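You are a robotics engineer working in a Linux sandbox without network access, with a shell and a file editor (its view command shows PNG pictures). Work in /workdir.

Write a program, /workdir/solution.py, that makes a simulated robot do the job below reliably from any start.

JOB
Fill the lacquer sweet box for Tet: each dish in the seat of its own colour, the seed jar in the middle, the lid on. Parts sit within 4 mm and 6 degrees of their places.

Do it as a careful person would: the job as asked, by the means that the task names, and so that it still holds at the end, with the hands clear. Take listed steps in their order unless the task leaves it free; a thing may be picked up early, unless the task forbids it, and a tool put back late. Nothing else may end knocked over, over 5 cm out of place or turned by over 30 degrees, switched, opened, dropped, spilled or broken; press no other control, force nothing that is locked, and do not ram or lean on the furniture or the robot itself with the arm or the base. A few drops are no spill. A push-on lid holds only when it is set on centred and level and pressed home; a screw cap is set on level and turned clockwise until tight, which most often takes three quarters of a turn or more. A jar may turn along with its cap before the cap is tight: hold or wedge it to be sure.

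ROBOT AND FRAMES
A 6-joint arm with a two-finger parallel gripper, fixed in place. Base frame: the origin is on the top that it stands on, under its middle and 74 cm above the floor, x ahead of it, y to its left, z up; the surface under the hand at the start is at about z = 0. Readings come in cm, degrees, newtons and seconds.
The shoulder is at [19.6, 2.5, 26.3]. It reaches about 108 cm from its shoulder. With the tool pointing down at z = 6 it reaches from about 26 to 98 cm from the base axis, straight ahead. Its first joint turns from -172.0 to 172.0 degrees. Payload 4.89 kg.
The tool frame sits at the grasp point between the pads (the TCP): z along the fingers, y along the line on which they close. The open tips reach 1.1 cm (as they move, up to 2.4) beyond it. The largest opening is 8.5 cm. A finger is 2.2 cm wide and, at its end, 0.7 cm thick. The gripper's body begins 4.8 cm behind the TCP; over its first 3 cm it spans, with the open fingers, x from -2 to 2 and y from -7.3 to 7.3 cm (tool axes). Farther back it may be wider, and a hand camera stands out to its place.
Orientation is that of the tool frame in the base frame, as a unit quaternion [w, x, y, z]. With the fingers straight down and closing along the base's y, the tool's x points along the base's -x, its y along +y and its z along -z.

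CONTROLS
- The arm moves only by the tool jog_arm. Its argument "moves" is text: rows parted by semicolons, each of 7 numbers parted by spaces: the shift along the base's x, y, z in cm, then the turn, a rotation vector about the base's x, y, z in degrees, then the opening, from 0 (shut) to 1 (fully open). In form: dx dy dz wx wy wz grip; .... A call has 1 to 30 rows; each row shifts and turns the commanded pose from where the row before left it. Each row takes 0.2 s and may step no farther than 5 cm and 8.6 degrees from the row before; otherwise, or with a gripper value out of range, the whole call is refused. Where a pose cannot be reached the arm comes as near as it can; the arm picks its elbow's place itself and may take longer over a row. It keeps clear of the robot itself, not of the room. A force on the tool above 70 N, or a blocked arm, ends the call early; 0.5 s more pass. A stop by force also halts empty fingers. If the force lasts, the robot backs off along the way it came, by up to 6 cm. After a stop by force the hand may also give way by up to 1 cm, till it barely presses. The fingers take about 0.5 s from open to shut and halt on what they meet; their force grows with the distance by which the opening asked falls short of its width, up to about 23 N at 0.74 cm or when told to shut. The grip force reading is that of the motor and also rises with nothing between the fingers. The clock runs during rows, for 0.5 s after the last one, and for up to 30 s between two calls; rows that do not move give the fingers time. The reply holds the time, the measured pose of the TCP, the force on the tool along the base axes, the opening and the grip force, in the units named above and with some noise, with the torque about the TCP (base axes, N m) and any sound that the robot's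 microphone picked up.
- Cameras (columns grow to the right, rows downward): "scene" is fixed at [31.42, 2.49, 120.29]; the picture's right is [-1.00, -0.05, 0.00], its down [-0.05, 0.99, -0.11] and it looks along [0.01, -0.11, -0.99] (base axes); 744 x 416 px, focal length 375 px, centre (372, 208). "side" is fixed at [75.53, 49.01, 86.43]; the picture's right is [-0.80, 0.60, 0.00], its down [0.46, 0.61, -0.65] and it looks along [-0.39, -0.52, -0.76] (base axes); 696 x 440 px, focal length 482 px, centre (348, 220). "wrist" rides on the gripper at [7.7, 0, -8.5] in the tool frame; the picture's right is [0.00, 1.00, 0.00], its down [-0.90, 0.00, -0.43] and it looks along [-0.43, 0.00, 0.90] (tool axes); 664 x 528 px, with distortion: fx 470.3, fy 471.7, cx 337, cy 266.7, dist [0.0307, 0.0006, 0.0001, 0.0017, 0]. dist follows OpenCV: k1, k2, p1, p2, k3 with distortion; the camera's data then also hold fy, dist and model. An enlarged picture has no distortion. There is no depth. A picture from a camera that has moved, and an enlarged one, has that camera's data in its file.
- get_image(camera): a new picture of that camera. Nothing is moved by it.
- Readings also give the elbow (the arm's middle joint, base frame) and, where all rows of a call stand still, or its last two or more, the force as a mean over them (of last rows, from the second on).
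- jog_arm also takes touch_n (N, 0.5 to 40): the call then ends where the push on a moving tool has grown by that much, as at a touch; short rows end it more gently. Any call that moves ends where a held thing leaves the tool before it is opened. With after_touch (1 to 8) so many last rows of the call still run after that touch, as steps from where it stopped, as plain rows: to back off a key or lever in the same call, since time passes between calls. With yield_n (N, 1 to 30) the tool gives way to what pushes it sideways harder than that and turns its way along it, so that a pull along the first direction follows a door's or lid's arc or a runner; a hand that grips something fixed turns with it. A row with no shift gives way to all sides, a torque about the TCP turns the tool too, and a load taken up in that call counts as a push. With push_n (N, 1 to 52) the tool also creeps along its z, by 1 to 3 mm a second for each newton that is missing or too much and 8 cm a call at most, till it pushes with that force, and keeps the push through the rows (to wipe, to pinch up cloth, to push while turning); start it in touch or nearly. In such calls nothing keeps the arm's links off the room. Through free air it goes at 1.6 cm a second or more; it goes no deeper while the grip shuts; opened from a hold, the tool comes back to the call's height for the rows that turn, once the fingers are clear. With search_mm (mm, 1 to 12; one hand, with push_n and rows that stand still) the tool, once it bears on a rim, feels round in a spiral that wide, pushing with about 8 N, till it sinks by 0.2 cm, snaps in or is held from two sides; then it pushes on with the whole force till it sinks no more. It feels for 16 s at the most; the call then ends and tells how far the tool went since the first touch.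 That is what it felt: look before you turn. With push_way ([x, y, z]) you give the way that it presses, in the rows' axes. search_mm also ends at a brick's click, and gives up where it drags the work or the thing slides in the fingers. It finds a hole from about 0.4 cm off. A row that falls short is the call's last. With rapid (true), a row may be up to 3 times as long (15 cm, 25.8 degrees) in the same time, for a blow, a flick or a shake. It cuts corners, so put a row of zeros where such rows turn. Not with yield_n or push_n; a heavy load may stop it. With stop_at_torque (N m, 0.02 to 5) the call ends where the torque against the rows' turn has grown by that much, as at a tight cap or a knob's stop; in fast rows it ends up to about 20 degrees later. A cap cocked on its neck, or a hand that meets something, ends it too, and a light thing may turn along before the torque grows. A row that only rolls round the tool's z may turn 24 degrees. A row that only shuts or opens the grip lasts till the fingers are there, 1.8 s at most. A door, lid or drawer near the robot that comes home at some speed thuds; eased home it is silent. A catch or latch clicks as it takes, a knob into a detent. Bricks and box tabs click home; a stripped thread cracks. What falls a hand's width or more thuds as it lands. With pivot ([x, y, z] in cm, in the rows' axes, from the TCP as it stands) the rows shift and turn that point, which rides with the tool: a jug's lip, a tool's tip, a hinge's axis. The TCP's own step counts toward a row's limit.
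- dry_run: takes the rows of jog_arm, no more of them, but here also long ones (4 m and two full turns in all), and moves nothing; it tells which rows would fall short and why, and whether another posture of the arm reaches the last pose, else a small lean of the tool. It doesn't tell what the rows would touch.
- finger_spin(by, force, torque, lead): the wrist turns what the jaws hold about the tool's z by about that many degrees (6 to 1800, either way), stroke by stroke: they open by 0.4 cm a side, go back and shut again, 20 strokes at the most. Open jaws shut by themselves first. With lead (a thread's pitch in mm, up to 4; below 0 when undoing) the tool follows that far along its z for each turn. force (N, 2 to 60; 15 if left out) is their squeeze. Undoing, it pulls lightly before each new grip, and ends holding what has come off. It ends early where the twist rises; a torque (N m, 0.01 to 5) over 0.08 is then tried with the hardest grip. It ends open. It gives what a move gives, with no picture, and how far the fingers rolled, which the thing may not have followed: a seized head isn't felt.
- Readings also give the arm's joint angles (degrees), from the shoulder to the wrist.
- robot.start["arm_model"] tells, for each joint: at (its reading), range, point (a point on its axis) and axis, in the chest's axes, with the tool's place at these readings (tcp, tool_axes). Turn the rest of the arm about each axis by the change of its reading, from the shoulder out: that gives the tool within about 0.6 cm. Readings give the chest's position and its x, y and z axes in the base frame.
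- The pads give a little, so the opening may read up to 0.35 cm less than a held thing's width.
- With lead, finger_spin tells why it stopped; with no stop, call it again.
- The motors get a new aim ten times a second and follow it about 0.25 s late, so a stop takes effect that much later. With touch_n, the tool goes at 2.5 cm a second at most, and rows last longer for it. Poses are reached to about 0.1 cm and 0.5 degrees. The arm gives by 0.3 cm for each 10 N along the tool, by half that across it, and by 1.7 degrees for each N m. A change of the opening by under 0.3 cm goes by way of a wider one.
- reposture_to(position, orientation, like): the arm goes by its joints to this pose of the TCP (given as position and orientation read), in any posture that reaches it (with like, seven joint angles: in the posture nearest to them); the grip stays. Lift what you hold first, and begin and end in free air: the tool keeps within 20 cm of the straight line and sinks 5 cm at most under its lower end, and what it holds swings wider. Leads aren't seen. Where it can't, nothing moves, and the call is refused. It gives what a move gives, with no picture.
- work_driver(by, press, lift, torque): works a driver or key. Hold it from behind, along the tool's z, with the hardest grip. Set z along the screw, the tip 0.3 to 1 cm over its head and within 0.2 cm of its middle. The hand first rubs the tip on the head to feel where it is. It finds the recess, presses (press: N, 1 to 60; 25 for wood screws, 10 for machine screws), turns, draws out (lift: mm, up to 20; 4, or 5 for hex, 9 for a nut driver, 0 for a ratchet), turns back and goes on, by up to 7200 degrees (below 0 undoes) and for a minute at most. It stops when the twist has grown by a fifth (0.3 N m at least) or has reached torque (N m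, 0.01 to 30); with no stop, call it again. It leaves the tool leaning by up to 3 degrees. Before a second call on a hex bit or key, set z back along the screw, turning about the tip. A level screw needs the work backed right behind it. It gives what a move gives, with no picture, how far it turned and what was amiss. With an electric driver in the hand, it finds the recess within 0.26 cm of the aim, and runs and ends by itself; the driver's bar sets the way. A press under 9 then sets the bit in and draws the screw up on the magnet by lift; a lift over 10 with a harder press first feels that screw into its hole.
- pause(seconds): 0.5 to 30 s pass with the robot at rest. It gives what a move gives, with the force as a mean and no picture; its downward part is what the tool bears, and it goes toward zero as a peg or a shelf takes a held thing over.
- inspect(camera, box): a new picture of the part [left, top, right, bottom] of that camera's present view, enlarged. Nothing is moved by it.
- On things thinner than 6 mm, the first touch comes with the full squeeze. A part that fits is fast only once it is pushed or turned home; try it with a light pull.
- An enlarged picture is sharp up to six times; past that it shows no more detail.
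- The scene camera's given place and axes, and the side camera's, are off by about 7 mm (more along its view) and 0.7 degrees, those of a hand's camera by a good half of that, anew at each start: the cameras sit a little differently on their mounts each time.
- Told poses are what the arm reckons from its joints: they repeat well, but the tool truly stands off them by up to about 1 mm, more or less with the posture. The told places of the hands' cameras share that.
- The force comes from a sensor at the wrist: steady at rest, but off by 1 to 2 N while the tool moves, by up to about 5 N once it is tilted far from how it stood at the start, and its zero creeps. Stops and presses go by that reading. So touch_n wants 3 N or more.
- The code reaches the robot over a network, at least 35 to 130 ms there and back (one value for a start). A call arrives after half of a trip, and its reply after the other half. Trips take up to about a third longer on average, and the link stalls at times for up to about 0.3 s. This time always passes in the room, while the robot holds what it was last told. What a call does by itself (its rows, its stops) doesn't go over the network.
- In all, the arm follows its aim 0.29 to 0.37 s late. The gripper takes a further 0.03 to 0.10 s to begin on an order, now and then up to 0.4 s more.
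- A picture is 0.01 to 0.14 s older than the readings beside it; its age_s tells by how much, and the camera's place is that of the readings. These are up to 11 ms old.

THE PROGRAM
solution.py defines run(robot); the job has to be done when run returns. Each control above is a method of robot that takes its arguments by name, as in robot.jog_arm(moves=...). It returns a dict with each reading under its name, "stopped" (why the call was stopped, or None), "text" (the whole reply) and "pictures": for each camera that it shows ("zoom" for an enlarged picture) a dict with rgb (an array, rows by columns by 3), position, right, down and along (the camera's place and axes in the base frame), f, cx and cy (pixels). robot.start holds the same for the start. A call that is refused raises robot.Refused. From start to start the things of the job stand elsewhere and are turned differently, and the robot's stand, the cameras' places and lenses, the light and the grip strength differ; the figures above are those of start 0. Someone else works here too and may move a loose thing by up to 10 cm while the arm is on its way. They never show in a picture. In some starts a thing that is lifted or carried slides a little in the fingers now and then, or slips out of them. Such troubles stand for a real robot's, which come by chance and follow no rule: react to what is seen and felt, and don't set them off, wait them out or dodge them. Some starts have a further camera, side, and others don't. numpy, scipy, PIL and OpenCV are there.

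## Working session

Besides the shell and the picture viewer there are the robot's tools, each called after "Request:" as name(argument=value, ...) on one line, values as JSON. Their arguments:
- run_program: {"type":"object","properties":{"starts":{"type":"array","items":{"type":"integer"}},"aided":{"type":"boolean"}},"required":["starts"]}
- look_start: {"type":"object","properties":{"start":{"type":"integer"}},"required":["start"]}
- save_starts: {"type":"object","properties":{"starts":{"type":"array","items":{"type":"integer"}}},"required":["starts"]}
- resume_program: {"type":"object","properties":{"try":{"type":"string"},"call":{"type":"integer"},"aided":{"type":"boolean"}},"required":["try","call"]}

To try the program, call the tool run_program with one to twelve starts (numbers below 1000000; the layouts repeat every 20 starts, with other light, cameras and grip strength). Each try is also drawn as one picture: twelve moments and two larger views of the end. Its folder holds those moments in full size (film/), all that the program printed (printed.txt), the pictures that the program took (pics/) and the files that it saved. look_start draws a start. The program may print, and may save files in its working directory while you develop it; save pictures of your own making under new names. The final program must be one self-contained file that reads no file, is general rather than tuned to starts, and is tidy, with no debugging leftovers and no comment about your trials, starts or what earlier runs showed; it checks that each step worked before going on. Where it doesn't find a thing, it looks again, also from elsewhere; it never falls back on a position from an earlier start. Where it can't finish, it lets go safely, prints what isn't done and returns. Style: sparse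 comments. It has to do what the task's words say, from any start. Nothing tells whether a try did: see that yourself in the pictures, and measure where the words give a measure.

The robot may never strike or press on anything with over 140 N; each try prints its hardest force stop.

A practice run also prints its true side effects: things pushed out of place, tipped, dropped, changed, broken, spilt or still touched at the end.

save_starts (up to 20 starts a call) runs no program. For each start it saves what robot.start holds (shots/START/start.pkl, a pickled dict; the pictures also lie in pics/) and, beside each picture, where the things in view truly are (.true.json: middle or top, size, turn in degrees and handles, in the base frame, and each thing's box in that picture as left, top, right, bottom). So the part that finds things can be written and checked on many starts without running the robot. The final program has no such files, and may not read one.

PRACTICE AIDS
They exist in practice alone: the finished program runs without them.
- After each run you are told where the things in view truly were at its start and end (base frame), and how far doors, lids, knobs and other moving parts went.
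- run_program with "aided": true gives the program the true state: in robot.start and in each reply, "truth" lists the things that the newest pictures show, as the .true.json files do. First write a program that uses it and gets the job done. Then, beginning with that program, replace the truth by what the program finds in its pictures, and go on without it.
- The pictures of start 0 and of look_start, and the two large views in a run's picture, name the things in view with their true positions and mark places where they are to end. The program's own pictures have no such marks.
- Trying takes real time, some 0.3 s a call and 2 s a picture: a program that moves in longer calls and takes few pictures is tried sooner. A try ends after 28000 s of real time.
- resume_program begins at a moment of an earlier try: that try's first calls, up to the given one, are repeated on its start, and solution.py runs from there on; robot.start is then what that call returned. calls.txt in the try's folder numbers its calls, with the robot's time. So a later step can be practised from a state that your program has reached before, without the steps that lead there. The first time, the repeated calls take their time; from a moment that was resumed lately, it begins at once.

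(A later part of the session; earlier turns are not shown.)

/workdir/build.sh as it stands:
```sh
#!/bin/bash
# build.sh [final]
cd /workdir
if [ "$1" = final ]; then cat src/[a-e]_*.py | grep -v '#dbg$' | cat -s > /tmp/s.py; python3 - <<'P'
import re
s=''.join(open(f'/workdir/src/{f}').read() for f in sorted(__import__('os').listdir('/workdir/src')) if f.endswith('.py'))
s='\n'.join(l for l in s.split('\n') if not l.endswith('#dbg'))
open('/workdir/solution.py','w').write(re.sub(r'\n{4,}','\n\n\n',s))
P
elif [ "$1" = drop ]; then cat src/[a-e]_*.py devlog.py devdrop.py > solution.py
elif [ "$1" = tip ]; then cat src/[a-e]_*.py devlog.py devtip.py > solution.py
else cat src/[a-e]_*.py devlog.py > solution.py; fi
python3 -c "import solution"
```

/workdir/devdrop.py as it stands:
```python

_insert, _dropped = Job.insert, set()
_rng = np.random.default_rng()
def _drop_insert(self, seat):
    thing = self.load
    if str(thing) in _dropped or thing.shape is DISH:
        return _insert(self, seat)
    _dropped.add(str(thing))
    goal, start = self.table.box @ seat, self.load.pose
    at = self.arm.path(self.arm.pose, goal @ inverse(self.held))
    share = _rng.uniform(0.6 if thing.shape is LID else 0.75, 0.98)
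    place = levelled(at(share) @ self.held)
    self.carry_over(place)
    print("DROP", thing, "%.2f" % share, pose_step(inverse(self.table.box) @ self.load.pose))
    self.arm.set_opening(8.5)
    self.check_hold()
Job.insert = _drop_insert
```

```bash
cd /workdir && cat src/d_table.py
```

```text
# ---------------------------------------------------------------- what stands where

NEEDED = {DISH: len(PAINTS), JAR: 1, LID: 1}


class Setback(Exception):
    """A step did not work; the robot recovers and looks again."""


def require(condition, why):
    if not condition:
        raise Setback(why)


@dataclass(eq=False)
class Thing:
    shape: Shape
    pose: np.ndarray
    home: np.ndarray = None     # where it last stood level on the table
    seat: np.ndarray = None     # its pose in the box, once it sits there
    paint: int = None
    pattern: Pattern = None
    fallen: bool = False
    tint: np.ndarray = field(default_factory=lambda: np.zeros(len(PAINTS)))
    tried: list = field(default_factory=list)
    setbacks: int = 0

    def __str__(self):
        return self.shape.name if self.paint is None else f"{list(PAINTS)[self.paint]} {self.shape.name}"


def settle(views, shape, guess, bodies=(), tilt=4):
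    """Fit a part that rests somewhere; it counts as level unless the pictures show otherwise."""
    if tipped(guess):
        return fit(views, shape, guess, (0.4, 0.5, 0.6, 8, 0.8, 0), bodies)
    yaw = 3 * bool(shape.period)
    free = fit(views, shape, guess, (0.4, 0.4, 0.4 + tilt / 20, tilt, tilt, yaw), bodies)
    level = max((fit(views, shape, levelled(start), (0.3, 0.3, 0.4, 0, 0, yaw), bodies)
                 for start in (free.pose, guess)), key=lambda found: found.support)
    return free if tilt_of(free.pose) > 2.5 and free.support > level.support + 0.08 else level


class Table:
    """Finds the box and the parts and keeps track of them."""

    def __init__(self, robot, arm):
        self.robot, self.arm = robot, arm
        self.fixed = [name for name in robot.start["pictures"] if name != "wrist"]
        self.mount, self.box, self.first_box, self.seats = np.eye(4), None, None, None
        self.things, self.visited, self.surveys, self.newest = [], [], 0, None
        self.scanned, self.furniture = [], cKDTree(np.zeros((0, 3)))

    def view_of(self, picture, camera):
        if camera != "wrist":
            return View(picture, name=camera)
        return View(picture, self.mount, self.arm.opening)

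    def look(self, camera="wrist"):
        view = self.view_of(self.robot.get_image(camera=camera)["pictures"][camera], camera)
        if camera == "wrist":
            self.arm.register(view.hand)
        return view

    def enlarge(self, view, shape, matrix):
        point = apply(matrix, shape.top / 2 * UP)
        if view.pixel_size(point) < 0.075:
            return view
        middle, half = view.project(point), (shape.radius + 3) / view.pixel_size(point)
        box = np.clip(np.r_[middle - half, middle + half], 0, 2 * view.rgb.shape[1::-1]).round().astype(int)
        try:
            return self.view_of(self.robot.inspect(camera=view.name, box=box.tolist())["pictures"]["zoom"], view.name)
        except self.robot.Refused:
            return view

    def all(self, shape):
        return [thing for thing in self.things if thing.shape is shape]

    def seated(self, shape):
        return [thing for thing in self.all(shape) if thing.seat is not None]

    def empty_seats(self):
        return sorted(set(self.seats) - {self.seats[dish.paint] for dish in self.seated(DISH)})

    def bodies(self, without=None):
        return [placed(planes, thing.pose) for thing in self.things if thing is not without
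                for planes in thing.shape.body]

    def covered(self):
        return any(apart(lid.pose, self.box) < 16 for lid in self.all(LID))

    def astray(self, matrix):
        return apart(matrix, self.box) < 14 or tipped(matrix)

    def outside(self, point):
        """How far a point lies outside the area in which parts have stood, which is free of furniture."""
        corners = np.vstack([self.arm.axis, self.box[:2, 3] + circle(20), *self.visited])
        return -cv2.pointPolygonTest(cv2.convexHull(corners.astype(np.float32)), point[:2].tolist(), True)

    def cruise(self, a, b, load=None):
        """A height that clears what stands near the way from a to b."""
        way = [self.arm.path(a, b)(share) for share in np.linspace(0, 1, 12)]
        gaps = {thing: min(apart(thing.pose, p) for p in way) - (load.shape.radius if load else 5)
                for thing in self.things if thing is not load}
        tops = [thing.pose[2, 3] + (thing.shape.level if load and gap > 10 else thing.shape.top)
                for thing, gap in gaps.items() if gap < 15]
        return max([FLOOR + DISH_HEIGHT, *tops]) + 1.3

    def clearance(self, tool):
        """Distance of the arm's bulky joints from the table and from furniture that was seen or felt."""
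        points = self.arm.housings(tool)
        felt = [np.linalg.norm(points - bump, axis=1).min() for bump in self.arm.bumps]
        return min([points[:, 2].min() - 3, self.furniture.query(points)[0].min(), *felt])

    def headroom(self, a, b):
        """How much higher the way from a to b has to run to keep the arm off the furniture."""
        way = [self.arm.path(a, b)(share) for share in np.linspace(0, 1, 16)]
        return max((0, 3, 6, 9), key=lambda rise: min(8, *(self.clearance(shifted(p, rise * UP)) for p in way)))

    def travel(self, target, opening=FULL_OPENING):
        start = self.arm.aim
        z = max(self.cruise(start, target) + 4, min(start[2, 3], target[2, 3]))
        z += self.headroom(at_height(start, z), at_height(target, z))
        if start[2, 3] < z - 0.5:
            self.arm.go(at_height(start, z))
        self.arm.go(at_height(start, z), at_height(target, z), target, opening=opening)
        require(not self.arm.stopped, "the arm was stopped on its way")

    def scan(self, thing):
        """Find furniture that overhangs the table round a thing far from the box."""
        arm, middle = self.arm, self.box[:3, 3]
        places = arm.housings(tool_pose(thing.pose[:3, 3], 0))
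        way = angle_of(places.mean(0) - middle)
        if apart(thing.pose, self.box) < 30 or any(abs(wrap(way - done)) < 20 for done in self.scanned):
            return
        self.scanned.append(way)
        tool = arm.gaze(lifted(middle[:2] + 45 * heading(way), 24), lifted(middle[:2] + 6 * heading(way), 42), way)
        right, down = (tool @ CAMERA_ON_TOOL)[:3, :2].T
        views = []
        for shift in (0 * right, 5 * right, 5 * down, -5 * right, -5 * down):
            self.travel(shifted(tool, shift))
            views.append(self.look())
        cells, counts = np.unique(surface_points(views).round(), axis=0, return_counts=True)
        beyond_arm = np.linalg.norm(cells[:, :2] - arm.axis, axis=1) > np.maximum(27, 6 + 0.8 * cells[:, 2])
        beyond_box = np.linalg.norm(cells[:, :2] - middle[:2], axis=1) > 25
        cells = cells[(counts > 1) & (cells[:, 2] > 14) & beyond_arm & beyond_box]
        self.furniture = cKDTree(np.vstack([self.furniture.data, cells]))
        print("      scan", way, len(cells))  #dbg

    def look_at(self, point, way, back, z):
        """Look at a point along a heading, from that far back."""
        self.travel(self.arm.gaze(point, lifted(point[:2] - back * heading(way), z), way))
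        return self.look()

    # the box

    def spot_box(self, view, centre, half, bodies=()):
        found = [fit([self.enlarge(view, BOX, guess)], BOX, guess, (0.6, 0.6, 1.0, 1, 1, 2), bodies)
                 for _, guess in search(view, BOX, centre, half, 0, 0.25, 3)]
        return max((f for f in found if f.support > BOX.support and f.seen > 0.2),
                   key=lambda f: f.support * f.seen, default=None)

    def find_box(self):
        arm = self.arm
        bearing, z = arm.bearing(arm.pose[:3, 3]), max(arm.pose[2, 3], 25)
        for swing in (None, -25, 25, -50, 50):
            if swing:
                way = bearing + swing * np.copysign(1, bearing)
                self.travel(tool_pose(lifted(arm.axis + 40 * heading(way + 18), z), way))
            for camera in [*self.fixed, "wrist"]:
                found = self.spot_box(self.look(camera), arm.axis + (30, 0), 75)
                if found and self.measure_box(at_height(levelled(found.pose), 0)):
                    return
        raise Setback("the box was not found")

    def measure_box(self, box):
        """Look at the box from all round, which also shows how the camera sits on the hand."""
        arm = self.arm
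        above = lifted(box[:2, 3], max(arm.pose[2, 3], 22))
        self.travel(arm.within(tool_pose(above, arm.bearing(above) + np.clip(arm.roll(arm.pose), -140, 140)), 33))
        for _ in range(3):
            views, poses = [], []
            for roll, back, z in ((0, 0, 22), (-130, -9, 20), (-90, 7, 15), (90, 7, 15), (130, -9, 20)):
                view = self.look_at(box[:3, 3] + 2 * UP, arm.bearing(box[:3, 3]) + roll, back, z)
                found = self.spot_box(view, box[:2, 3], 13)
                if found:
                    box = turned_like(found.pose, box, BOX.period)
                    views.append(view)
                    poses.append(box)
                elif not views:
                    return False
            box, mount, error = calibrate(views, poses)
            print("calibrated", len(views), pose_step(box), pose_step(mount), round(error, 2))  #dbg
            if len(views) > 3 and error < 1.0:
                for view in views:
                    view.camera = view.given @ mount
                self.mount, self.box, self.first_box, self.seats = mount, box, box, seat_colours(views, box)
                return True
        return False

    def fit_box(self, view, guess, spread):
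        bodies = [placed(planes, thing.pose if thing.seat is None else guess @ thing.seat)
                  for thing in self.things for planes in thing.shape.body]
        return fit([view], BOX, guess, (spread, spread, 0, 0, 0, 2.5 * spread), bodies)

    def set_box(self, box):
        self.box = box
        for thing in self.things:
            if thing.seat is not None:
                thing.pose = box @ thing.seat

    def follow_box(self, view):
        """Measure the box anew, or look for it near by; what sits in it goes with it."""
        found = self.fit_box(view, self.box, 0.25)
        print("      box %.2f %.2f" % (found.support, found.seen), pose_step(inverse(self.box) @ found.pose)[[0, 1, 5]])  #dbg
        filled = []
        if found.seen < 0.09:
            tops = [(dish, apply(dish.pose, DISH_HEIGHT * UP)[None]) for dish in self.seated(DISH)]
            filled = [seat_is_filled(view, dish.pose) for dish, top in tops if view.sees(top, self.bodies(dish))[0]]
            print("      filled", filled)  #dbg
        if len(filled) > 2 and sum(filled) >= max(3, len(filled) - (found.support > 0.2)):
            return True
        if found.support > 0.2 and found.seen > 0.05 and all(filled):
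            trust = min(1.0, 16 * found.support * found.seen)
            self.set_box(self.box @ step_pose(trust * pose_step(inverse(self.box) @ found.pose)))
            return True
        centre = self.box[:2, 3]
        guesses = [guess for _, guess in search(view, BOX, centre, 13, 0, 0.15, 4)]
        if self.seated(DISH):
            guesses += [guess @ inverse(dish_seat(0)) for _, guess in search(view, DISH, centre, 19, FLOOR, 0.5, 4)]
        guesses = [at_height(turned_like(guess, self.box, BOX.period), self.box[2, 3]) for guess in guesses]
        found = max((self.fit_box(view, guess, 0.5) for guess in guesses), default=found,
                    key=lambda other: other.support * (other.seen > 0.06))
        print("      box elsewhere %.2f %.2f" % (found.support, found.seen), pose_step(inverse(self.box) @ found.pose)[[0, 1, 5]])  #dbg
        if found.support < BOX.support or found.seen < 0.06:
            return False
        self.set_box(found.pose)
        return True

    def sits(self, view, thing):
        """Whether a thing that was set into the box shows in its seat."""
        if thing.shape is DISH:
            return seat_is_filled(view, thing.pose)
        spread = (0.1, 0.1, 0.1, 0, 0, 1 if thing.shape.period else 0)
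        found = fit([view], thing.shape, thing.pose, spread, self.bodies(thing))
        print("      sits", thing, "%.2f %.2f" % (found.support, found.seen), pose_step(inverse(thing.pose) @ found.pose))  #dbg
        return found.support > 0.7 * thing.shape.support and apart(found.pose, thing.pose) < 0.4

    def review(self, things, view=None):
        """Check the box and these things in it; what seems amiss gets another look."""
        covered = self.covered()
        for roll, z in ((0, 19), (90, 21), (-90, 27), (0, 33)):
            view = view or self.look_at(self.box[:3, 3] + 3 * UP, self.arm.bearing(self.box[:3, 3]) + roll, 2, z)
            found = covered or self.follow_box(view)
            if found:
                things = [thing for thing in things if not self.sits(view, thing)]
                if not things:
                    return
            view = None
        require(found, "the box is not where it was")
        for thing in things:
            thing.seat, thing.fallen = None, True
        raise Setback("not in its seat: " + ", ".join(map(str, things)))

    def review_all(self, view=None):
        self.review([thing for thing in self.things if thing.seat is not None], view)

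    # the parts

    def detect(self, view, shape, centre, half):
        """Parts of this shape that stand on the table near a place, each with the view that shows it best."""
        results = []
        lids = [lid.pose for lid in self.all(LID) if shape is not LID]
        for score, guess in search(view, shape, centre, half, BOARD / 2, 0.5, 9):
            if (any(apart(guess, other) < 12 for other in [self.box, *lids])
                    or any(apart(guess, found.pose) < 6.2 and score < best - 0.12 for best, found, _ in results)
                    or not resembles(view, shape, guess)):
                continue
            close = self.enlarge(view, shape, guess)
            found = settle([close], shape, guess)
            if found.support > max(shape.support, (1.3 - score) * (shape is DISH)) and found.seen > 0.55:
                results.append((score, found, close))
        kept = []
        for _, found, close in sorted(results, key=lambda r: -r[0] - r[1].support):
            if all(apart(found.pose, other) > 6.2 for other, _ in kept):
                kept.append((found.pose, close))
        return kept

    def observe(self, view, shape, centre, half):
        """Bring the things near a place up to date, and return those that were seen."""
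        seen = []
        for matrix, close in self.detect(view, shape, centre, half):
            near = [thing for thing in self.all(shape)
                    if thing.seat is None and thing not in seen and apart(matrix, thing.pose) < 4.5]
            thing = min(near, key=lambda other: apart(matrix, other.pose), default=Thing(shape, matrix))
            seen.append(thing)
            if not near:
                self.things.append(thing)
            if view.name == "wrist":
                self.note(thing, matrix)
                if shape is DISH:
                    thing.tint = thing.tint + likeness(wall_colours(close, matrix, self.bodies(thing)))
        return seen

    def has_room(self, thing, matrix):
        """Whether the thing could lie there without being inside the table, the box or another thing."""
        core = apply(matrix, lifted(circle(1.5, 6), thing.shape.top - DISH_HEIGHT / 2))
        inside = any((core @ planes[:, :3].T < planes[:, 3]).all(1).any() for planes in self.bodies(thing))
        return matrix[2, 3] > FLOOR * (apart(matrix, self.box) < 10) - 0.6 and not inside

    def hunt(self, thing):
        """Look from three sides for a thing that fell and may lie tilted, or on top of others."""
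        shape, point = thing.shape, lifted(thing.pose[:2, 3], 5)
        views = [self.look_at(point, self.arm.bearing(point) + roll, 3, 16 + shape.top) for roll in (-110, 0, 110)]
        seats = map(dish_seat, self.empty_seats()) if shape is DISH else [MIDDLE_SEAT]
        guesses = [thing.pose, *(self.box @ seat for seat in seats)]
        guesses += [guess for view in views for base in (BOARD / 2, 2.4, 4.4)
                    for _, guess in search(view, shape, point[:2], 9, base, 0.36, 4) if resembles(view, shape, guess)]
        if shape is JAR:
            guesses += [guess @ upright(0, 0, 0, yaw) @ ON_SIDE for view in views
                        for _, guess in search(view, TIPPED_JAR, point[:2], 18, BOARD / 2, 0.33, 6)
                        for yaw in range(0, 360, 90) if apart(guess, self.box) > 11]
        fits = [settle(views, shape, guess, self.bodies(thing), 12) for guess in guesses]
        fits = [found for found in fits if self.has_room(thing, found.pose)
                and sum(resembles(view, shape, found.pose) for view in views) > 1]
        best = max(fits, key=lambda found: found.support, default=None)
        print("      hunt", len(guesses), best and ("%.2f" % best.support, pose_step(best.pose)))  #dbg
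        if best and best.support > as_seen(shape, best.pose).support:
            self.note(thing, best.pose)
            return views
        return None

    def pin_down(self, views, thing, guess):
        """The thing's exact pose from the last, closest view; the others help to tell its height."""
        shape, view, bodies = thing.shape, views[-1], self.bodies(thing)
        if self.astray(guess):
            found = settle(views, shape, guess, bodies)
            return found if found.support > 0.8 * as_seen(shape, guess).support else None
        found = settle([view], shape, guess, bodies)
        print("      measure", thing, "%.2f %.2f" % (found.support, found.seen), pose_step(inverse(guess) @ found.pose))  #dbg
        if found.support < shape.support or apart(found.pose, guess) > 1.5:
            return None
        if tilt_of(found.pose) > 0.1:
            return settle(views, shape, found.pose, bodies)
        ray, spread = apply(found.pose, shape.level * UP) - view.eye, (0.15, 0.15, 0, 0, 0, bool(shape.period))
        drops = [self.box[2, 3] + level - found.pose[2, 3] for level in (0, BOARD)]
        fits = [fit(views, shape, shifted(found.pose, ray * drop / ray[2]), spread, bodies)
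                for drop in drops if abs(drop) < 0.6]
        print("      levels", np.array(drops), ["%.2f" % f.support for f in fits])  #dbg
        if not fits:
            return found
        return fit([view], shape, max(fits, key=lambda other: other.support).pose, spread, bodies)

    def note(self, thing, matrix):
        thing.pose = matrix
        if apart(matrix, self.box) > BOX.radius + thing.shape.radius / 2 and tilt_of(matrix) < 2:
            thing.home = matrix
        self.visited.append(matrix[:2, 3])

    def survey(self):
        """Look all round the box, each time from other places."""
        out, z, offset = ((5, 34, 0), (15, 27, 30), (10, 38, 15))[self.surveys % 3]
        centre, front = self.box[:2, 3], self.arm.bearing(self.box[:3, 3])
        self.surveys += 1
        for index, roll in enumerate(np.arange(150, -180, -60) - offset):
            way = heading(front + roll)
            view = self.look_at(lifted(centre + (out + 24) * way, 3), front + roll, 24, z)
            for shape in (LID, JAR, DISH):
                if shape is DISH or not self.all(shape):
                    self.observe(view, shape, centre + (out + 32) * way, 30)
            for camera in self.fixed if self.surveys > 1 and index in (1, 4) else ():
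                view = self.look(camera)
                for shape in (LID, JAR, DISH):
                    if len(self.all(shape)) < NEEDED[shape]:
                        self.observe(view, shape, centre, 65)

    def revisit(self, thing):
        """Look closely at a thing, which may have been moved. Returns the views of it; none if it is gone."""
        point = thing.pose[:3, 3] + 3 * UP
        astray = self.astray(thing.pose)
        for swing, back, z in () if astray else ((0, 9, 15.5), (30, 12, 19), (-30, 14, 22)):
            known = list(self.things)
            view = self.look_at(point, angle_of(point - self.box[:3, 3]) + swing, back, z + thing.shape.top)
            seen = self.observe(view, thing.shape, point[:2], 16)
            fresh = [other for other in seen if other not in known]
            if fresh and thing not in seen:
                heir = min(fresh, key=lambda other: apart(other.pose, thing.pose))
                self.things.remove(heir)
                self.note(thing, heir.pose)
                thing.tint = thing.tint / 2 + heir.tint
            if fresh or thing in seen:
                return [view]
        views = self.hunt(thing) if astray or thing.fallen else None
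        if not views:
            self.things.remove(thing)
        return views

    def take_stock(self, shape):
        """Look round again if parts are missing, or for the stale one if there are too many."""
        while len(self.all(shape)) < NEEDED[shape] and self.surveys < 4:
            self.survey()
            print("survey", [(t.shape.name, t.pose[:3, 3].round(1).tolist()) for t in self.things])  #dbg
        loose = [thing for thing in self.all(shape) if thing.seat is None]
        if loose and loose[-1] is not self.newest:
            self.newest = loose[-1]
            for thing in sorted(loose[:-1], key=lambda other: apart(other.pose, loose[-1].pose))[:3] + loose[-1:]:
                if len(self.all(shape)) > NEEDED[shape]:
                    self.revisit(thing)

    def assign_paints(self):
        loose = [dish for dish in self.all(DISH) if dish.seat is None]
        free = sorted(set(range(len(PAINTS))) - {dish.paint for dish in self.seated(DISH)})
        for dish in loose:
            dish.paint = None
        scores = np.array([(dish.tint - dish.tint.max())[free] for dish in loose]).reshape(len(loose), len(free))
        for row, column in zip(*linear_sum_assignment(scores, maximize=True)):
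            loose[row].paint = free[column]
        return [dish for dish in loose if dish.paint is not None]

    def bare_spots(self, thing):
        """Places round the box, the nearest first, where the table shows no edge."""
        radius, views = thing.shape.radius + 0.8, []
        front = self.arm.polar(self.box[:3, 3])[1]
        ticks = np.arange(-radius, radius + 0.1, 0.4)
        disc = grid(ticks, ticks, 0)
        inside = np.linalg.norm(disc[1:, 1:], axis=-1) < radius
        places = itertools.product((2, 6, 10, 15), range(-120, 121, 8))
        for gap, swing in sorted(places, key=lambda place: 5 * place[0] + abs(place[1])):
            spot = self.box[:2, 3] + (BOX.radius + radius + gap) * heading(front + swing)
            if self.outside(spot) > 6 or self.arm.polar(spot)[0] < 28 or any(
                    np.linalg.norm(other.pose[:2, 3] - spot) < other.shape.radius + radius
                    for other in self.things if other is not thing):
                continue
            points = disc + lifted(spot, 0)
            showing = [view for view in views if view.sees(points[1:, 1:][inside]).all()]
            if not showing and len(views) < 7:
                views.append(self.look_at(lifted(spot, 0), front + swing, 5, 26))
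                showing = views[-1:]
            if any(np.percentile(contrast(view, points)[inside], 98.5) < 1.15 for view in showing):
                yield spot
```

```bash
cd /workdir && cat src/b_vision.py; cat devlog.py; cat stats.py
```

```text
# ---------------------------------------------------------------- pictures

CAMERA_ON_TOOL = pose((7.68, 0, -8.42), turn((0, -25.47, 0)) @ turn(90 * UP))


class View:
    """A picture and its camera; mount corrects the camera's given place."""

    def __init__(self, picture, mount=np.eye(4), opening=None, name="wrist"):
        self.name = name
        self.rgb = cv2.GaussianBlur(picture["rgb"].astype(np.float32), (0, 0), 0.7)
        self.given = pose(picture["position"], Rotation.from_matrix(
            np.array([picture["right"], picture["down"], picture["along"]]).T).as_matrix())
        self.focal = np.array([picture["f"], picture.get("fy", picture["f"])])
        self.centre = np.array([picture["cx"], picture["cy"]]) - 0.5
        self.dist = picture.get("dist", np.zeros(5))
        self.camera = self.given @ mount
        self.hand, self.fingers = None, []
        if opening is not None:
            self.hand = self.given @ inverse(CAMERA_ON_TOOL)
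            self.fingers = [placed(body, self.hand) for body in finger_bodies(opening)]

    @property
    def eye(self):
        return self.camera[:3, 3]

    def project(self, points, camera=None):
        local = apply(inverse(self.camera if camera is None else camera), points)
        depth = np.maximum(local[..., 2], 1e-3)
        x, y = np.clip(local[..., 0] / depth, -3, 3), np.clip(local[..., 1] / depth, -3, 3)
        k1, k2, p1, p2, k3 = self.dist
        r = x * x + y * y
        grow = 1 + r * (k1 + r * (k2 + r * k3))
        bent = np.stack([x * grow + 2 * p1 * x * y + p2 * (r + 2 * x * x),
                         y * grow + 2 * p2 * x * y + p1 * (r + 2 * y * y)], -1)
        return bent * self.focal + self.centre

    def pixel_size(self, point):
        return float((point - self.eye) @ self.camera[:3, 2] / self.focal[0])

    def inside(self, pixels, margin=3):
        return ((pixels > margin) & (pixels < np.array(self.rgb.shape[1::-1]) - 1 - margin)).all(-1)

    def sees(self, points, bodies=()):
        seen = self.inside(self.project(points))
        for planes in [*self.fingers, *bodies]:
            room = planes[:, 3] - planes[:, :3] @ self.eye
            rate = (points - self.eye) @ planes[:, :3].T + 1e-9
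            enter = np.where(rate < 0, room / rate, 0).max(-1)
            leave = np.where(rate > 0, room / rate, 1).min(-1)
            seen &= enter >= np.minimum(leave, 1)
        return seen

    def sample(self, pixels, picture=None):
        rows = pixels.reshape(-1, pixels.shape[-2], 2).astype(np.float32)
        colours = cv2.remap(self.rgb if picture is None else picture, rows, None, cv2.INTER_LINEAR,
                            borderMode=cv2.BORDER_REPLICATE)
        return colours.reshape(pixels.shape[:-1] + (3,))

    def colours(self, points, bodies=()):
        points = points[self.sees(points, bodies)]
        return self.sample(self.project(points)) if len(points) else np.zeros((0, 3))


def search(view, shape, centre, half, base, least, count):
    """Poses of the shape's outline that best match the edge directions, seen from above."""
    size = max(0.15, shape.radius / 36, half / 260)
    level = base + shape.level
    ticks = np.arange(-half - shape.radius, half + shape.radius, size)
    grid = lifted(np.stack(np.meshgrid(centre[0] + ticks, centre[1] + ticks), -1), level)
    pixels = view.project(grid)
    pixel = max(view.pixel_size(lifted(centre, level)), 0.02)
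    smooth = cv2.GaussianBlur(view.rgb, (0, 0), max(0.1, 0.4 * size / pixel))
    flat = np.sqrt(cv2.remap(smooth, pixels.astype(np.float32), None, cv2.INTER_LINEAR) + 8)
    valid = view.sees(grid) if view.fingers else view.inside(pixels)
    valid = cv2.erode(valid.astype(np.uint8), np.ones((3, 3), np.uint8))[..., None]
    gx, gy = (cv2.Sobel(flat, cv2.CV_32F, *order) / 8 * valid for order in ((1, 0), (0, 1)))
    xx, yy, xy = (cv2.GaussianBlur(m.sum(-1), (0, 0), 0.9) for m in (gx * gx, gy * gy, gx * gy))
    energy = xx + yy + 0.06
    channels = [cv2.GaussianBlur(m / energy, (0, 0), 0.7) for m in (xx - yy, 2 * xy)]

    points, angles = [], []
    for outline in shape.trace:
        for a, b in zip(outline, np.roll(outline, -1, 0)):
            n = int(np.linalg.norm(b - a) / size * 2) + 1
            points += list(a + (b - a) * (np.arange(n)[:, None] + 0.5) / n)
            angles += [np.arctan2(b[0] - a[0], a[1] - b[1])] * n
    reach = int(shape.radius / size) + 2
    best, best_yaw = np.full(energy.shape, -1.0, np.float32), np.zeros(energy.shape)
    for yaw in np.arange(0, shape.period or 1, 4 if shape.period == 360 else 3):
        cells = np.round(spun(points, yaw) / size).astype(int) + reach
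        doubled = 2 * (np.array(angles) + np.radians(yaw))
        score = 0
        for channel, weights in zip(channels, (np.cos(doubled), np.sin(doubled))):
            kernel = np.zeros((2 * reach + 1,) * 2, np.float32)
            np.add.at(kernel, (cells[:, 1], cells[:, 0]), weights / len(weights))
            score = score + cv2.filter2D(channel, -1, kernel, borderType=cv2.BORDER_CONSTANT)
        best_yaw[score > best] = yaw
        best = np.maximum(best, score)
    best[np.linalg.norm(grid[..., :2] - centre[:2], axis=-1) > half] = -1
    found = []
    while len(found) < count and best.max() > least:
        row, column = np.unravel_index(best.argmax(), best.shape)
        found.append((float(best.max()), upright(*grid[row, column, :2], base, best_yaw[row, column])))
        cv2.circle(best, (int(column), int(row)), int(0.5 * shape.radius / size), -1, -1)
    return found


class Profiles:
    """Edge strength across each visible piece of a shape, and how the pieces move with its pose."""
    STEP = 0.25

    def __init__(self, view, shape, matrix, reach, bodies):
        axes = matrix[:3, :3]
        middle, half = apply(matrix, shape.middle), shape.half @ axes.T
        bodies = [*bodies, *(placed(planes, matrix) for planes in shape.hollows)]
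        sight, out = unit(view.eye - middle), shape.out @ axes.T
        across = unit(np.cross(half, sight))
        middle = middle + across * (np.sign((across * out).sum(1)) * shape.rounding)[:, None]
        facing = (sight * (shape.face @ axes.T)).sum(1)
        seen = (facing > 0.12) & view.sees(middle + half, bodies) & view.sees(middle - half, bodies)
        self.count, self.facing = int(seen.sum()), int((facing > 0.12).sum())
        if not self.count:
            return
        middle, half, local = middle[seen], half[seen], apply(inverse(matrix), middle[seen])
        along = view.project(middle[:, None] + half[:, None] * np.linspace(-1, 1, 9)[:, None])
        normal = unit(along[:, -1] - along[:, 0])[:, ::-1] * (1, -1)
        outward = view.project(middle + 0.01 * out[seen]) - along[:, 4]
        normal *= np.sign((outward * normal).sum(1))[:, None]
        self.slope = np.stack([((view.project(apply(matrix @ step_pose(step), local)) - along[:, 4])
                                * normal).sum(1) / 0.01 for step in 0.01 * np.eye(6)], 1)
        self.zero = int(np.ceil(reach / self.STEP))
        offsets = np.arange(-self.zero - 2, self.zero + 3) * self.STEP
        colours = view.sample(along[:, :, None] + normal[:, None, None] * offsets[:, None])
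        colours = np.sqrt(colours.reshape(self.count, 9, -1, 3).mean(1) + 8)
        change, colour = colours[:, :-4] - colours[:, 4:], shape.colour[seen]
        self.strength = np.where(colour.any(1)[:, None], np.maximum((change * colour[:, None]).sum(-1), 0),
                                 np.linalg.norm(change, axis=-1))
        # A highlight on a rounded rim has the true contour just outside it.
        near, far = int(2.5 / self.STEP), int(0.2 / view.pixel_size(middle[0]) / self.STEP)
        if far > near and shape.rounding.any():
            padded = np.pad(self.strength, ((0, 0), (0, far)))
            beyond = np.max([padded[:, k:k + self.strength.shape[1]] for k in range(near, far + 1)], 0)
            self.strength /= 1 + (2 * beyond) ** 2

    def score(self, steps, blur):
        merit = np.sqrt(self.strength + 0.1).astype(np.float32)
        merit = cv2.GaussianBlur(merit, (2 * int(3 * blur / self.STEP) + 1, 1), blur / self.STEP)
        index = np.round(steps @ self.slope.T / self.STEP).astype(int) + self.zero
        valid = (index >= 0) & (index < merit.shape[1])
        values = merit[np.arange(self.count), np.clip(index, 0, merit.shape[1] - 1)]
        return np.where(valid, values, merit.min(1)).sum(1)

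    def peaks(self):
        """Offset and weight of the strongest edge near each piece."""
        s = self.strength
        offsets = (np.arange(1, s.shape[1] - 1) - self.zero) * self.STEP
        is_peak = (s[:, 1:-1] > s[:, :-2]) & (s[:, 1:-1] >= s[:, 2:])
        merit = np.where(is_peak, s[:, 1:-1] * np.exp(-offsets ** 2 / 4), 0)
        rows, best = np.arange(self.count), merit.argmax(1)
        a, b, c = s[rows, best], s[rows, best + 1], s[rows, best + 2]
        offset = offsets[best] + self.STEP * np.clip(0.5 * (a - c) / np.minimum(a - 2 * b + c, -1e-6), -1, 1)
        weight = np.where(merit[rows, best] > 0.12, b * b / (b * b + 0.15), 0)
        return offset, weight


@dataclass
class Fit:
    pose: np.ndarray
    support: float = 0.0    # share of the visible edge pieces that lie on an edge in the picture
    seen: float = 0.0       # share of the pieces that are in view


def fit(views, shape, start, spread, bodies=()):
    """Fit a shape's edges to pictures. spread: how far (cm, degrees; own axes) it may be from start."""
    spread = np.asarray(spread, float) + 1e-6
    shape = as_seen(shape, start)
    random = np.random.default_rng(0)
    matrix = start

    def profiles(reach):
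        every = (Profiles(view, shape, matrix, reach, bodies) for view in views)
        return [p for p in every if p.count]

    for scale in (1.0, 0.4):
        measured = profiles(0)
        if not measured:
            return Fit(start)
        width = max(np.percentile(np.linalg.norm(p.slope * spread * scale, axis=1), 80) for p in measured)
        measured = profiles(min(2.5 * width + 2, 70))
        gone = pose_step(inverse(start) @ matrix)
        weight = 0.004 * sum(p.count for p in measured)
        mean, cover = np.zeros(6), np.diag((spread * scale) ** 2)
        for blur in np.geomspace(max(min(width / 5, 2.5), 0.5), 0.5, 8):
            steps = np.vstack([mean, mean + random.standard_normal((700, 6)) @ np.linalg.cholesky(cover).T])
            score = sum(p.score(steps, blur) for p in measured) - weight * (((gone + steps) / spread) ** 2).sum(1)
            elite = steps[np.argsort(-score)[:35]]
            mean, cover = elite[:8].mean(0), 1.3 * np.cov(elite.T) + np.diag((0.01 * spread) ** 2)
        matrix = matrix @ step_pose(mean)

    for _ in range(3):
        measured = profiles(2.5)
        if not measured:
            return Fit(start)
        slope = np.vstack([p.slope for p in measured])
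        offset, weight = np.hstack([p.peaks() for p in measured])
        gone, step = pose_step(inverse(start) @ matrix), np.zeros(6)
        for _ in range(6):
            trust = weight / (1 + ((offset - slope @ step) / 0.5) ** 2)
            step = np.linalg.solve(slope.T * trust @ slope + np.diag(spread ** -2),
                                   slope.T * trust @ offset - gone / spread ** 2)
        matrix = matrix @ step_pose(step)
    good = weight * (np.abs(offset - slope @ step) < 1.0)
    return Fit(matrix, float(good.mean()), len(good) / sum(p.facing for p in measured))



def calibrate(views, poses):
    """The box's pose and the camera's mount that explain how the box appears from several places."""
    points = BOX.middle[::4]
    seen = [points[view.sees(apply(p, points))] for view, p in zip(views, poses)]

    def misses(values):
        box, mount = upright(*values[:4]), step_pose(values[4:])
        gaps = [view.project(apply(box, s), view.given @ mount) - view.project(apply(p, s))
                for view, p, s in zip(views, poses, seen)]
        return np.r_[np.concatenate(gaps).ravel(), 1.5 * values[4:], 30 * values[2]]
    best = least_squares(misses, np.r_[poses[0][:2, 3], 0, yaw_of(poses[0]), np.zeros(6)])
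    return upright(*best.x[:4]), step_pose(best.x[4:]), np.sqrt(np.mean(best.fun ** 2))


def grid(xs, ys, z):
    return lifted(np.stack(np.meshgrid(xs, ys), -1), z)


def contrast(view, points):
    """Colour steps between diagonal neighbours of a grid of points."""
    colours = np.sqrt(view.sample(view.project(points)) + 8)
    return np.maximum(np.linalg.norm(colours[1:, 1:] - colours[:-1, :-1], axis=-1),
                      np.linalg.norm(colours[1:, :-1] - colours[:-1, 1:], axis=-1))


def holds_sweets(view, dish):
    inside = grid(np.linspace(-1.2, 1.6, 8), np.linspace(-1.6, 1.6, 9), DISH_HEIGHT - 0.4)
    return np.median(contrast(view, apply(dish, inside))) > 0.7


def shows_cap(view, jar):
    """Whether a jar on its side is golden at the end that its pose has for the top."""
    band = 2.7 * heading(np.arange(130, 231, 10))
    foot, cap = (np.sqrt(view.sample(view.project(apply(jar, lifted(band, z)))) + 8) @ GOLD for z in (0.6, 5.1))
    return np.median(cap) > np.median(foot) + 0.7


def resembles(view, shape, matrix):
    if shape is DISH:
        return holds_sweets(view, matrix)
    return not tipped(matrix) or shows_cap(view, matrix)


def seat_is_filled(view, seat):
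    """Half-way up a seat, the camera looks at either its plain floor or at sweets."""
    inside = apply(seat, grid(np.linspace(-0.7, 1.1, 6), np.linspace(-1.1, 1.1, 7), 1.7))
    return view.sees(inside).mean() > 0.7 and np.median(contrast(view, inside)) > 0.9


class Pattern:
    """How the sweets lie in a dish. It shows a slide in the fingers where other edges crowd the rim."""
    SPREAD = np.array([0.1, 0.07, 0.5, 1.5, 0.3, 0.3])

    def __init__(self, view, dish):
        points = grid(np.arange(-2.4, 2.4, 0.14), np.arange(-4.5, 4.5, 0.14), DISH_HEIGHT - 0.5).reshape(-1, 3)
        planes = prism(dish_outline(0.5), 0, DISH_HEIGHT)
        points = points[(points @ planes[:, :3].T < planes[:, 3]).all(1)]
        self.points = points[view.sees(apply(dish, points))]
        self.bands = {blur: self.read(view, self.band(view, dish, blur), dish, self.points) for blur in (0.15, 0.05)}

    @staticmethod
    def band(view, dish, blur):
        size, picture = view.pixel_size(apply(dish, DISH_HEIGHT * UP)), np.sqrt(view.rgb + 8)
        fine, coarse = (cv2.GaussianBlur(picture, (0, 0), width / max(size, 0.02)) for width in (blur, 3 * blur))
        return fine - coarse

    @staticmethod
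    def read(view, band, dish, points):
        return np.tanh(1.5 * view.sample(view.project(apply(dish, points)), band))

    def match(self, view, start):
        """How far the pattern is from matching near start, and the pose in which it matches best."""
        seen, step = view.sees(apply(start, self.points)), np.zeros(6)
        if seen.mean() < 0.3:
            return np.inf, start
        for blur, known in self.bands.items():
            band, known = self.band(view, start, blur), unit(known[seen].ravel())

            def misses(values):
                now = self.read(view, band, start @ step_pose(values * self.SPREAD), self.points[seen])
                return np.r_[unit(now.ravel()) - known, 0.04 * values]
            for _ in range(12):
                miss = misses(step)
                slope = np.stack([(misses(step + d) - misses(step - d)) / 0.1 for d in 0.05 * np.eye(6)], 1)
                step = step - np.clip(1.5 * np.linalg.lstsq(slope, miss, rcond=None)[0], -0.7, 0.7)
        return np.linalg.norm(misses(step)), start @ step_pose(step * self.SPREAD)

    def follow(self, view, dish):
        """The pose to which the dish has slid."""
        matches = [self.match(view, shifted(dish, -drop * UP)) for drop in (0, 0.5, 1.0)]
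        return min(matches, key=lambda match: match[0])[1]


def surface_points(views):
    """Points on what the first view shows, found by sweeping their depth until the other views agree."""
    rays = grid(np.linspace(-0.68, 0.68, 180), np.linspace(-0.54, 0.54, 144), 1) @ views[0].camera[:3, :3].T
    eye, depths = views[0].eye, 1 / np.linspace(1 / 16, 1 / 400, 100)
    roots = [np.sqrt(view.rgb + 8) for view in views]
    bands = [cv2.GaussianBlur(root, (0, 0), 1.5) - cv2.GaussianBlur(root, (0, 0), 5) for root in roots]
    known = views[0].sample(views[0].project(eye + rays), bands[0])

    def energy(values):
        return cv2.blur((values ** 2).sum(-1), (5, 5))

    def mismatch(points):
        others = [view.sample(view.project(points), band) for view, band in zip(views[1:], bands[1:])]
        return np.sort([energy(other - known) for other in others], 0)[:-1].mean(0)
    costs = np.array([mismatch(eye + rays * depth) for depth in depths]) + 0.002
    best, lowest = costs.argmin(0), costs.min(0)
    rival = np.where(np.abs(np.arange(len(depths))[:, None, None] - best) > 4, costs, np.inf).min(0)
    sure = (lowest < 0.3 * energy(known)) & (rival > 2 * lowest) & (best > 0)
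    return (eye + rays * depths[best][..., None])[sure]


# ---------------------------------------------------------------- colours

# Mean and spread of log(red / green) and log(blue / green).
PAINTS = dict(red=(0.9, -0.25, 0.25, 0.2), yellow=(0.2, -1.3, 0.1, 0.5), green=(-0.5, -0.68, 0.25, 0.25),
              blue=(-0.3, 0.45, 0.17, 0.16), pink=(0.57, 0.17, 0.15, 0.12), white=(0.0, -0.08, 0.08, 0.1))


def likeness(samples):
    """Log-likelihood of each paint; glare makes any of them look white."""
    if len(samples) < 8:
        return np.zeros(len(PAINTS))
    logs = np.log(samples + 3)
    mean, spread = np.hsplit(np.array(list(PAINTS.values())), 2)
    gaps = ((logs[:, None, ::2] - logs[:, None, 1:2] - mean) / spread) ** 2
    odds = (1 + gaps.sum(-1) / 2) ** -2 / spread.prod(1)
    scores = np.log(odds + 0.15 * odds[:, -1:]).mean(0)
    return (scores - scores.max()) * min(len(samples) / 40, 1)


def wall_colours(view, dish, bodies):
    corners, points = dish_outline(), [np.zeros((0, 3))]
    for a, b in zip(corners, np.roll(corners, -1, 0)):
        out = dish[:3, :3] @ np.cross(lifted(unit(b - a), 0), UP)
        if unit(view.eye - apply(dish, lifted((a + b) / 2, 2))) @ out > 0.2:
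            row = a + (b - a) * np.linspace(0.12, 0.88, int(2 * np.linalg.norm(b - a)))[:, None]
            points += [lifted(row, z) for z in (1.3, 1.9, 2.5, 3.0)]
    return view.colours(apply(dish, np.vstack(points)), bodies)


def seat_colours(views, box):
    """The angle of each paint's seat in the box."""
    floor = grid(np.linspace(-1.2, 1.3, 5), np.linspace(-1.2, 1.2, 4), 0).reshape(-1, 3)
    walls = [placed(planes, box) for planes in BOX.hollows]
    scores = [likeness(np.vstack([view.colours(apply(box @ dish_seat(angle), floor), walls) for view in views]))
              for angle in range(0, 360, 60)]
    return 60 * linear_sum_assignment(np.transpose(scores), maximize=True)[1]

class Logged:
    def __init__(self, robot):
        self._r, self.start, self.Refused, self.log = robot, robot.start, robot.Refused, [("start", {}, robot.start)]
        self.t0 = __import__("time").time()
        self.truth = {t["name"]: t for t in robot.start.get("truth", [])}
    def __getattr__(self, name):
        def call(**kw):
            if len(self.log) > 600 or __import__("time").time() - self.t0 > 2600: raise RuntimeError("practice cap")
            r = getattr(self._r, name)(**kw)
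            self.log.append((name, kw, r))
            self.truth.update({t["name"]: t for t in r.get("truth", [])})
            if name == "jog_arm":
                extra = [l for l in r["text"].split("\n") if l.split(":")[0] not in ("time","position","orientation","force","torque","opening","gripper_force","joint angles","elbow","chest position","chest axes","mean force","joints allow a turn about the tool's z of")]
                extra = [e for e in extra if "changed by as much" not in e]
                if extra: print("   [%d] t=%s" % (len(self.log)-1, r["time"]), r["position"], r["force"], r["opening"], " | ".join(e[:34] if "changed by as much" in e else e[:150] for e in extra))
            return r
        return call

_run, _print, _lines, _robot = run, print, [], []
def print(*a):
    line = " ".join(map(str, a))
    _lines.append("%3d %s" % (len(_robot[0].log) - 1, line))
    if not line.startswith((" ", "==", "survey", "calibrated")): _print(_lines[-1])
def run(robot):
    import pickle, time
    np.set_printoptions(precision=2, suppress=True, linewidth=200, legacy="1.25")
    logged = Logged(robot); _robot[:] = [logged]
    t0 = time.time()
    try:
        _run(logged)
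    finally:
        _print("real %.0f s cpu %.0f s" % (time.time() - t0, time.process_time()))
        open("trace.txt", "w").write("\n".join(_lines) + "\n")
        pickle.dump(logged.log, open("log.pkl", "wb"))
import sys,re,numpy as np,collections
np.set_printoptions(precision=2,suppress=True,linewidth=200)
S=collections.defaultdict(list)
vec=lambda l:np.array(re.search(r'\[([^\]]*)\]',l)[1].replace(',',' ').split(),float)
for p in sys.argv[1:]:
    who=''
    for l in open(p+'/trace.txt'):
        w=l.split()
        if len(w)<2: continue
        tag=f"{p.split('start')[1]}:{w[0]}"
        if w[1]=='==': who=w[2]
        kind='dish' if who not in('jar','lid') else who
        if w[1] in('still','closed','held'): S[w[1]+' '+kind].append((float(w[2]),tag+who[:3]))
        if w[1]=='box' and w[2]!='elsewhere': S['box'].append((float(w[2]),tag))
        if w[1]=='sits': S['sits '+w[2]].append((float(w[3]),tag))
        if w[1]=='measure': S['measure '+kind].append((float(re.search(r' (\d\.\d\d) ',l)[1]),tag+who[:3]))
        if w[1]=='down':
            z=vec(l)[2];S['down'].append((z,tag+who[:3]))
for k,v in sorted(S.items()):
    v.sort()
    if k=='down': print(k,np.percentile([a for a,_ in v if a<.4],[0,10,50,90,100]),[x for x in v if x[0]>.24 and not .7<x[0]<.95],'~.8:',[t for a,t in v if .7<a<.95])
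    else: print(k,len(v),'median %.2f'%np.median([a for a,_ in v]),v[:4])
```

```bash
cd /workdir && ./build.sh && echo built
```

```text
built
```

Request:
run_program(starts=[0,9,5,17,1], aided=true)

```text
start 0: the program ran to its end; ended at 678 s after 350 calls; force stops 0; side effects: none; picture: runs/025_start0/film.png
truly, at the start (base frame, cm): lacquer sweet box middle [33.0, -8.0, 1.6], turned 90.0 degrees; blue sweet dish middle [56.5, -59.2, 1.8], turned -116.0 degrees; red sweet dish middle [48.7, -44.9, 1.8], turned -127.0 degrees; white sweet dish middle [52.7, -23.8, 1.8], turned -98.0 degrees; green sweet dish middle [19.8, -32.0, 2.6], turned -14.0 degrees; pink sweet dish middle [17.5, -50.0, 2.6], turned -2.0 degrees; yellow sweet dish middle [32.0, -30.8, 2.6], turned 108.0 degrees; seed jar middle [51.8, 11.6, 2.8], turned 96.0 degrees; lacquer lid middle [31.6, 26.6, 5.4], turned 89.0 degrees; racket charging dock middle [7.0, -64.0, 30.1], turned -180.0 degrees; bamboo board middle [27.5, -40.8, 0.6], turned 85.0 degrees
truly, at the end (base frame, cm): lacquer sweet box middle [33.0, -8.0, 1.6], turned 90.0 degrees; blue sweet dish middle [26.7, -8.0, 3.4], turned -90.0 degrees; red sweet dish middle [39.3, -8.0, 3.4], turned 90.0 degrees; white sweet dish middle [36.1, -13.5, 3.4], turned 30.0 degrees; green sweet dish middle [29.8, -2.6, 3.4], turned -150.0 degrees; pink sweet dish middle [29.9, -13.4, 3.4], turned -30.0 degrees; yellow sweet dish middle [36.1, -2.6, 3.4], turned 150.0 degrees; seed jar middle [33.0, -8.0, 4.4], turned -83.0 degrees; lacquer lid middle [33.0, -8.0, 6.2], turned -150.0 degrees; bamboo board middle [27.5, -40.8, 0.6], turned 85.0 degrees; bamboo board middle [30.4, 23.1, 0.6],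 turned 89.0 degrees
truly, parts that move: racket key slides from 0 (shut) to 2 (open) mm: -0 at the start, -0 to -0 on the way, -0 at the end
187 the yellow dish is not where it was
350 The box is filled and closed.
real 888 s cpu 32 s

start 9: the program ran to its end; ended at 553 s after 302 calls; force stops 0; side effects: none; picture: runs/025_start9/film.png
truly, at the start (base frame, cm): lacquer sweet box middle [28.3, 17.3, 1.6], turned 134.0 degrees; blue sweet dish middle [60.2, -4.9, 2.6], turned 152.0 degrees; red sweet dish middle [63.8, 5.6, 1.8], turned 129.0 degrees; white sweet dish middle [55.6, 19.3, 1.8], turned -104.0 degrees; green sweet dish middle [79.6, -2.6, 1.8], turned -17.0 degrees; pink sweet dish middle [52.5, -17.8, 2.6], turned 54.0 degrees; yellow sweet dish middle [39.4, -9.4, 2.6], turned -79.0 degrees; seed jar middle [38.9, 44.3, 2.8], turned 7.0 degrees; lacquer lid middle [3.7, 41.9, 5.4], turned 135.0 degrees; bamboo board middle [5.3, 38.5, 0.6], turned 135.0 degrees
truly, at the end (base frame, cm): lacquer sweet box middle [28.3, 17.3, 1.6], turned 134.0 degrees; blue sweet dish middle [23.8, 12.9, 3.4], turned -46.0 degrees; red sweet dish middle [32.7, 21.7, 3.4], turned 134.0 degrees; white sweet dish middle [34.3, 15.6, 3.4], turned 75.0 degrees; green sweet dish middle [22.3, 19.0, 3.4], turned -106.0 degrees; pink sweet dish middle [29.9, 11.2, 3.4], turned 15.0 degrees; yellow sweet dish middle [26.6, 23.3, 3.4], turned -166.0 degrees; seed jar middle [28.3, 17.3, 4.4], turned -128.0 degrees; lacquer lid middle [28.3, 17.3, 6.2], turned -106.0 degrees; bamboo board middle [49.0, -6.1, 0.6], turned 138.0 degrees; bamboo board middle [5.3, 38.5, 0.6], turned 135.0 degrees
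truly, parts that move: racket key slides from 0 (shut) to 2 (open) mm: -0 at the start, -0 to -0 on the way, -0 at the end
302 The box is filled and closed.
real 745 s cpu 27 s

start 5: the program ran to its end; ended at 649 s after 359 calls; force stops 0; side effects: none; picture: runs/025_start5/film.png
truly, at the start (base frame, cm): lacquer sweet box middle [44.8, 1.9, 1.6], turned -165.0 degrees; blue sweet dish middle [44.0, -35.4, 2.3], turned -55.0 degrees; red sweet dish middle [55.9, -23.1, 1.8], turned 100.0 degrees; white sweet dish middle [17.9, -26.2, 2.6], turned 136.0 degrees; green sweet dish middle [29.0, -45.1, 2.6], turned -167.0 degrees; pink sweet dish middle [28.9, -32.4, 2.6], turned 105.0 degrees; yellow sweet dish middle [35.8, -21.5, 2.6], turned 132.0 degrees; seed jar middle [51.2, 23.3, 2.8], turned 117.0 degrees; lacquer lid middle [32.2, 37.0, 5.4], turned 90.0 degrees; bamboo board middle [28.4, -32.5, 0.6], turned 105.0 degrees
truly, at the end (base frame, cm): lacquer sweet box middle [44.8, 1.9, 1.6], turned -165.0 degrees; blue sweet dish middle [46.4, -4.1, 3.4], turned 15.0 degrees; red sweet dish middle [43.2, 7.9, 3.4], turned -165.0 degrees; white sweet dish middle [49.3, 6.3, 3.4], turned 134.0 degrees; green sweet dish middle [40.3, -2.5, 3.4], turned -45.0 degrees; pink sweet dish middle [50.9, 0.3, 3.4], turned 74.0 degrees; yellow sweet dish middle [38.8, 3.6, 3.4], turned -105.0 degrees; seed jar middle [44.8, 1.9, 4.4], turned 72.0 degrees; lacquer lid middle [44.8, 1.9, 6.2], turned -45.0 degrees; bamboo board middle [31.0, 33.5, 0.6], turned 90.0 degrees; bamboo board middle [28.4, -32.5, 0.6], turned 105.0 degrees
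truly, parts that move: racket key slides from 0 (shut) to 2 (open) mm: -0 at the start, -0 to -0 on the way, -0 at the end
359 The box is filled and closed.
real 941 s cpu 51 s

start 17: the program ran to its end; ended at 560 s after 314 calls; force stops 0; side effects: none; picture: runs/025_start17/film.png
truly, at the start (base frame, cm): lacquer sweet box middle [33.1, -7.3, 1.6], turned 87.0 degrees; blue sweet dish middle [22.0, -53.2, 2.6], turned -1.0 degrees; red sweet dish middle [25.4, -44.8, 2.6], turned 163.0 degrees; white sweet dish middle [38.3, -30.1, 2.6], turned 88.0 degrees; green sweet dish middle [19.8, -33.4, 2.6], turned 155.0 degrees; pink sweet dish middle [51.1, -34.0, 1.8], turned -124.0 degrees; yellow sweet dish middle [40.1, -52.4, 2.6], turned 80.0 degrees; seed jar middle [53.8, -2.5, 2.8], turned -109.0 degrees; lacquer lid middle [32.2, 27.0, 5.4], turned 90.0 degrees
truly, at the end (base frame, cm): lacquer sweet box middle [33.1, -7.3, 1.6], turned 87.0 degrees; blue sweet dish middle [26.8, -7.1, 3.4], turned -93.0 degrees; red sweet dish middle [39.4, -7.6, 3.4], turned 88.0 degrees; white sweet dish middle [36.0, -12.9, 3.4], turned 27.0 degrees; green sweet dish middle [30.2, -1.7, 3.4], turned -153.0 degrees; pink sweet dish middle [29.7, -12.6, 3.4], turned -32.0 degrees; yellow sweet dish middle [36.4, -1.9, 3.4], turned 148.0 degrees; seed jar middle [33.1, -7.3, 4.4], turned 128.0 degrees; lacquer lid middle [33.0, -7.2, 6.2], turned -153.0 degrees; bamboo board middle [31.0, 23.5, 0.6], turned 90.0 degrees; bamboo board middle [28.9, -40.3, 0.6], turned 88.0 degrees
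truly, parts that move: racket key slides from 0 (shut) to 2 (open) mm: -0 at the start, -0 to -0 on the way, -0 at the end
314 The box is filled and closed.
real 773 s cpu 30 s

start 1: the program ran to its end; ended at 776 s after 399 calls; force stops 0; side effects: none; picture: runs/025_start1/film.png
truly, at the start (base frame, cm): lacquer sweet box middle [33.0, -8.0, 1.6], turned 90.0 degrees; blue sweet dish middle [51.5, -49.1, 1.8], turned 168.0 degrees; red sweet dish middle [52.2, -38.6, 1.8], turned 178.0 degrees; white sweet dish middle [55.0, -23.3, 1.8], turned 110.0 degrees; green sweet dish middle [21.2, -53.4, 2.6], turned -129.0 degrees; pink sweet dish middle [18.0, -39.8, 2.6], turned -163.0 degrees; yellow sweet dish middle [28.2, -33.0, 2.6], turned -92.0 degrees; seed jar middle [48.1, -1.0, 2.8], turned 8.0 degrees; lacquer lid middle [31.3, 27.0, 5.4], turned 83.0 degrees; bamboo board middle [29.7, 23.6, 0.6], turned 83.0 degrees
truly, at the end (base frame, cm): lacquer sweet box middle [33.0, -8.0, 1.6], turned 90.0 degrees; blue sweet dish middle [26.8, -8.0, 3.4], turned -90.0 degrees; red sweet dish middle [39.3, -7.9, 3.4], turned 91.0 degrees; white sweet dish middle [36.2, -13.4, 3.4], turned 30.0 degrees; green sweet dish middle [30.0, -2.6, 3.4], turned -150.0 degrees; pink sweet dish middle [30.0, -13.5, 3.4], turned -30.0 degrees; yellow sweet dish middle [36.1, -2.6, 3.4], turned 150.0 degrees; seed jar middle [33.0, -7.9, 4.4], turned -112.0 degrees; lacquer lid middle [33.0, -8.0, 6.2], turned -150.0 degrees; bamboo board middle [29.7, 23.6, 0.6], turned 83.0 degrees; bamboo board middle [27.4, -43.5, 0.6], turned 88.0 degrees
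truly, parts that move: racket key slides from 0 (shut) to 2 (open) mm: -0 at the start, -0 to -0 on the way, -0 at the end
153 the pink dish is not where it was
323 the jar slipped from the fingers
399 The box is filled and closed.
real 1059 s cpu 36 s
```

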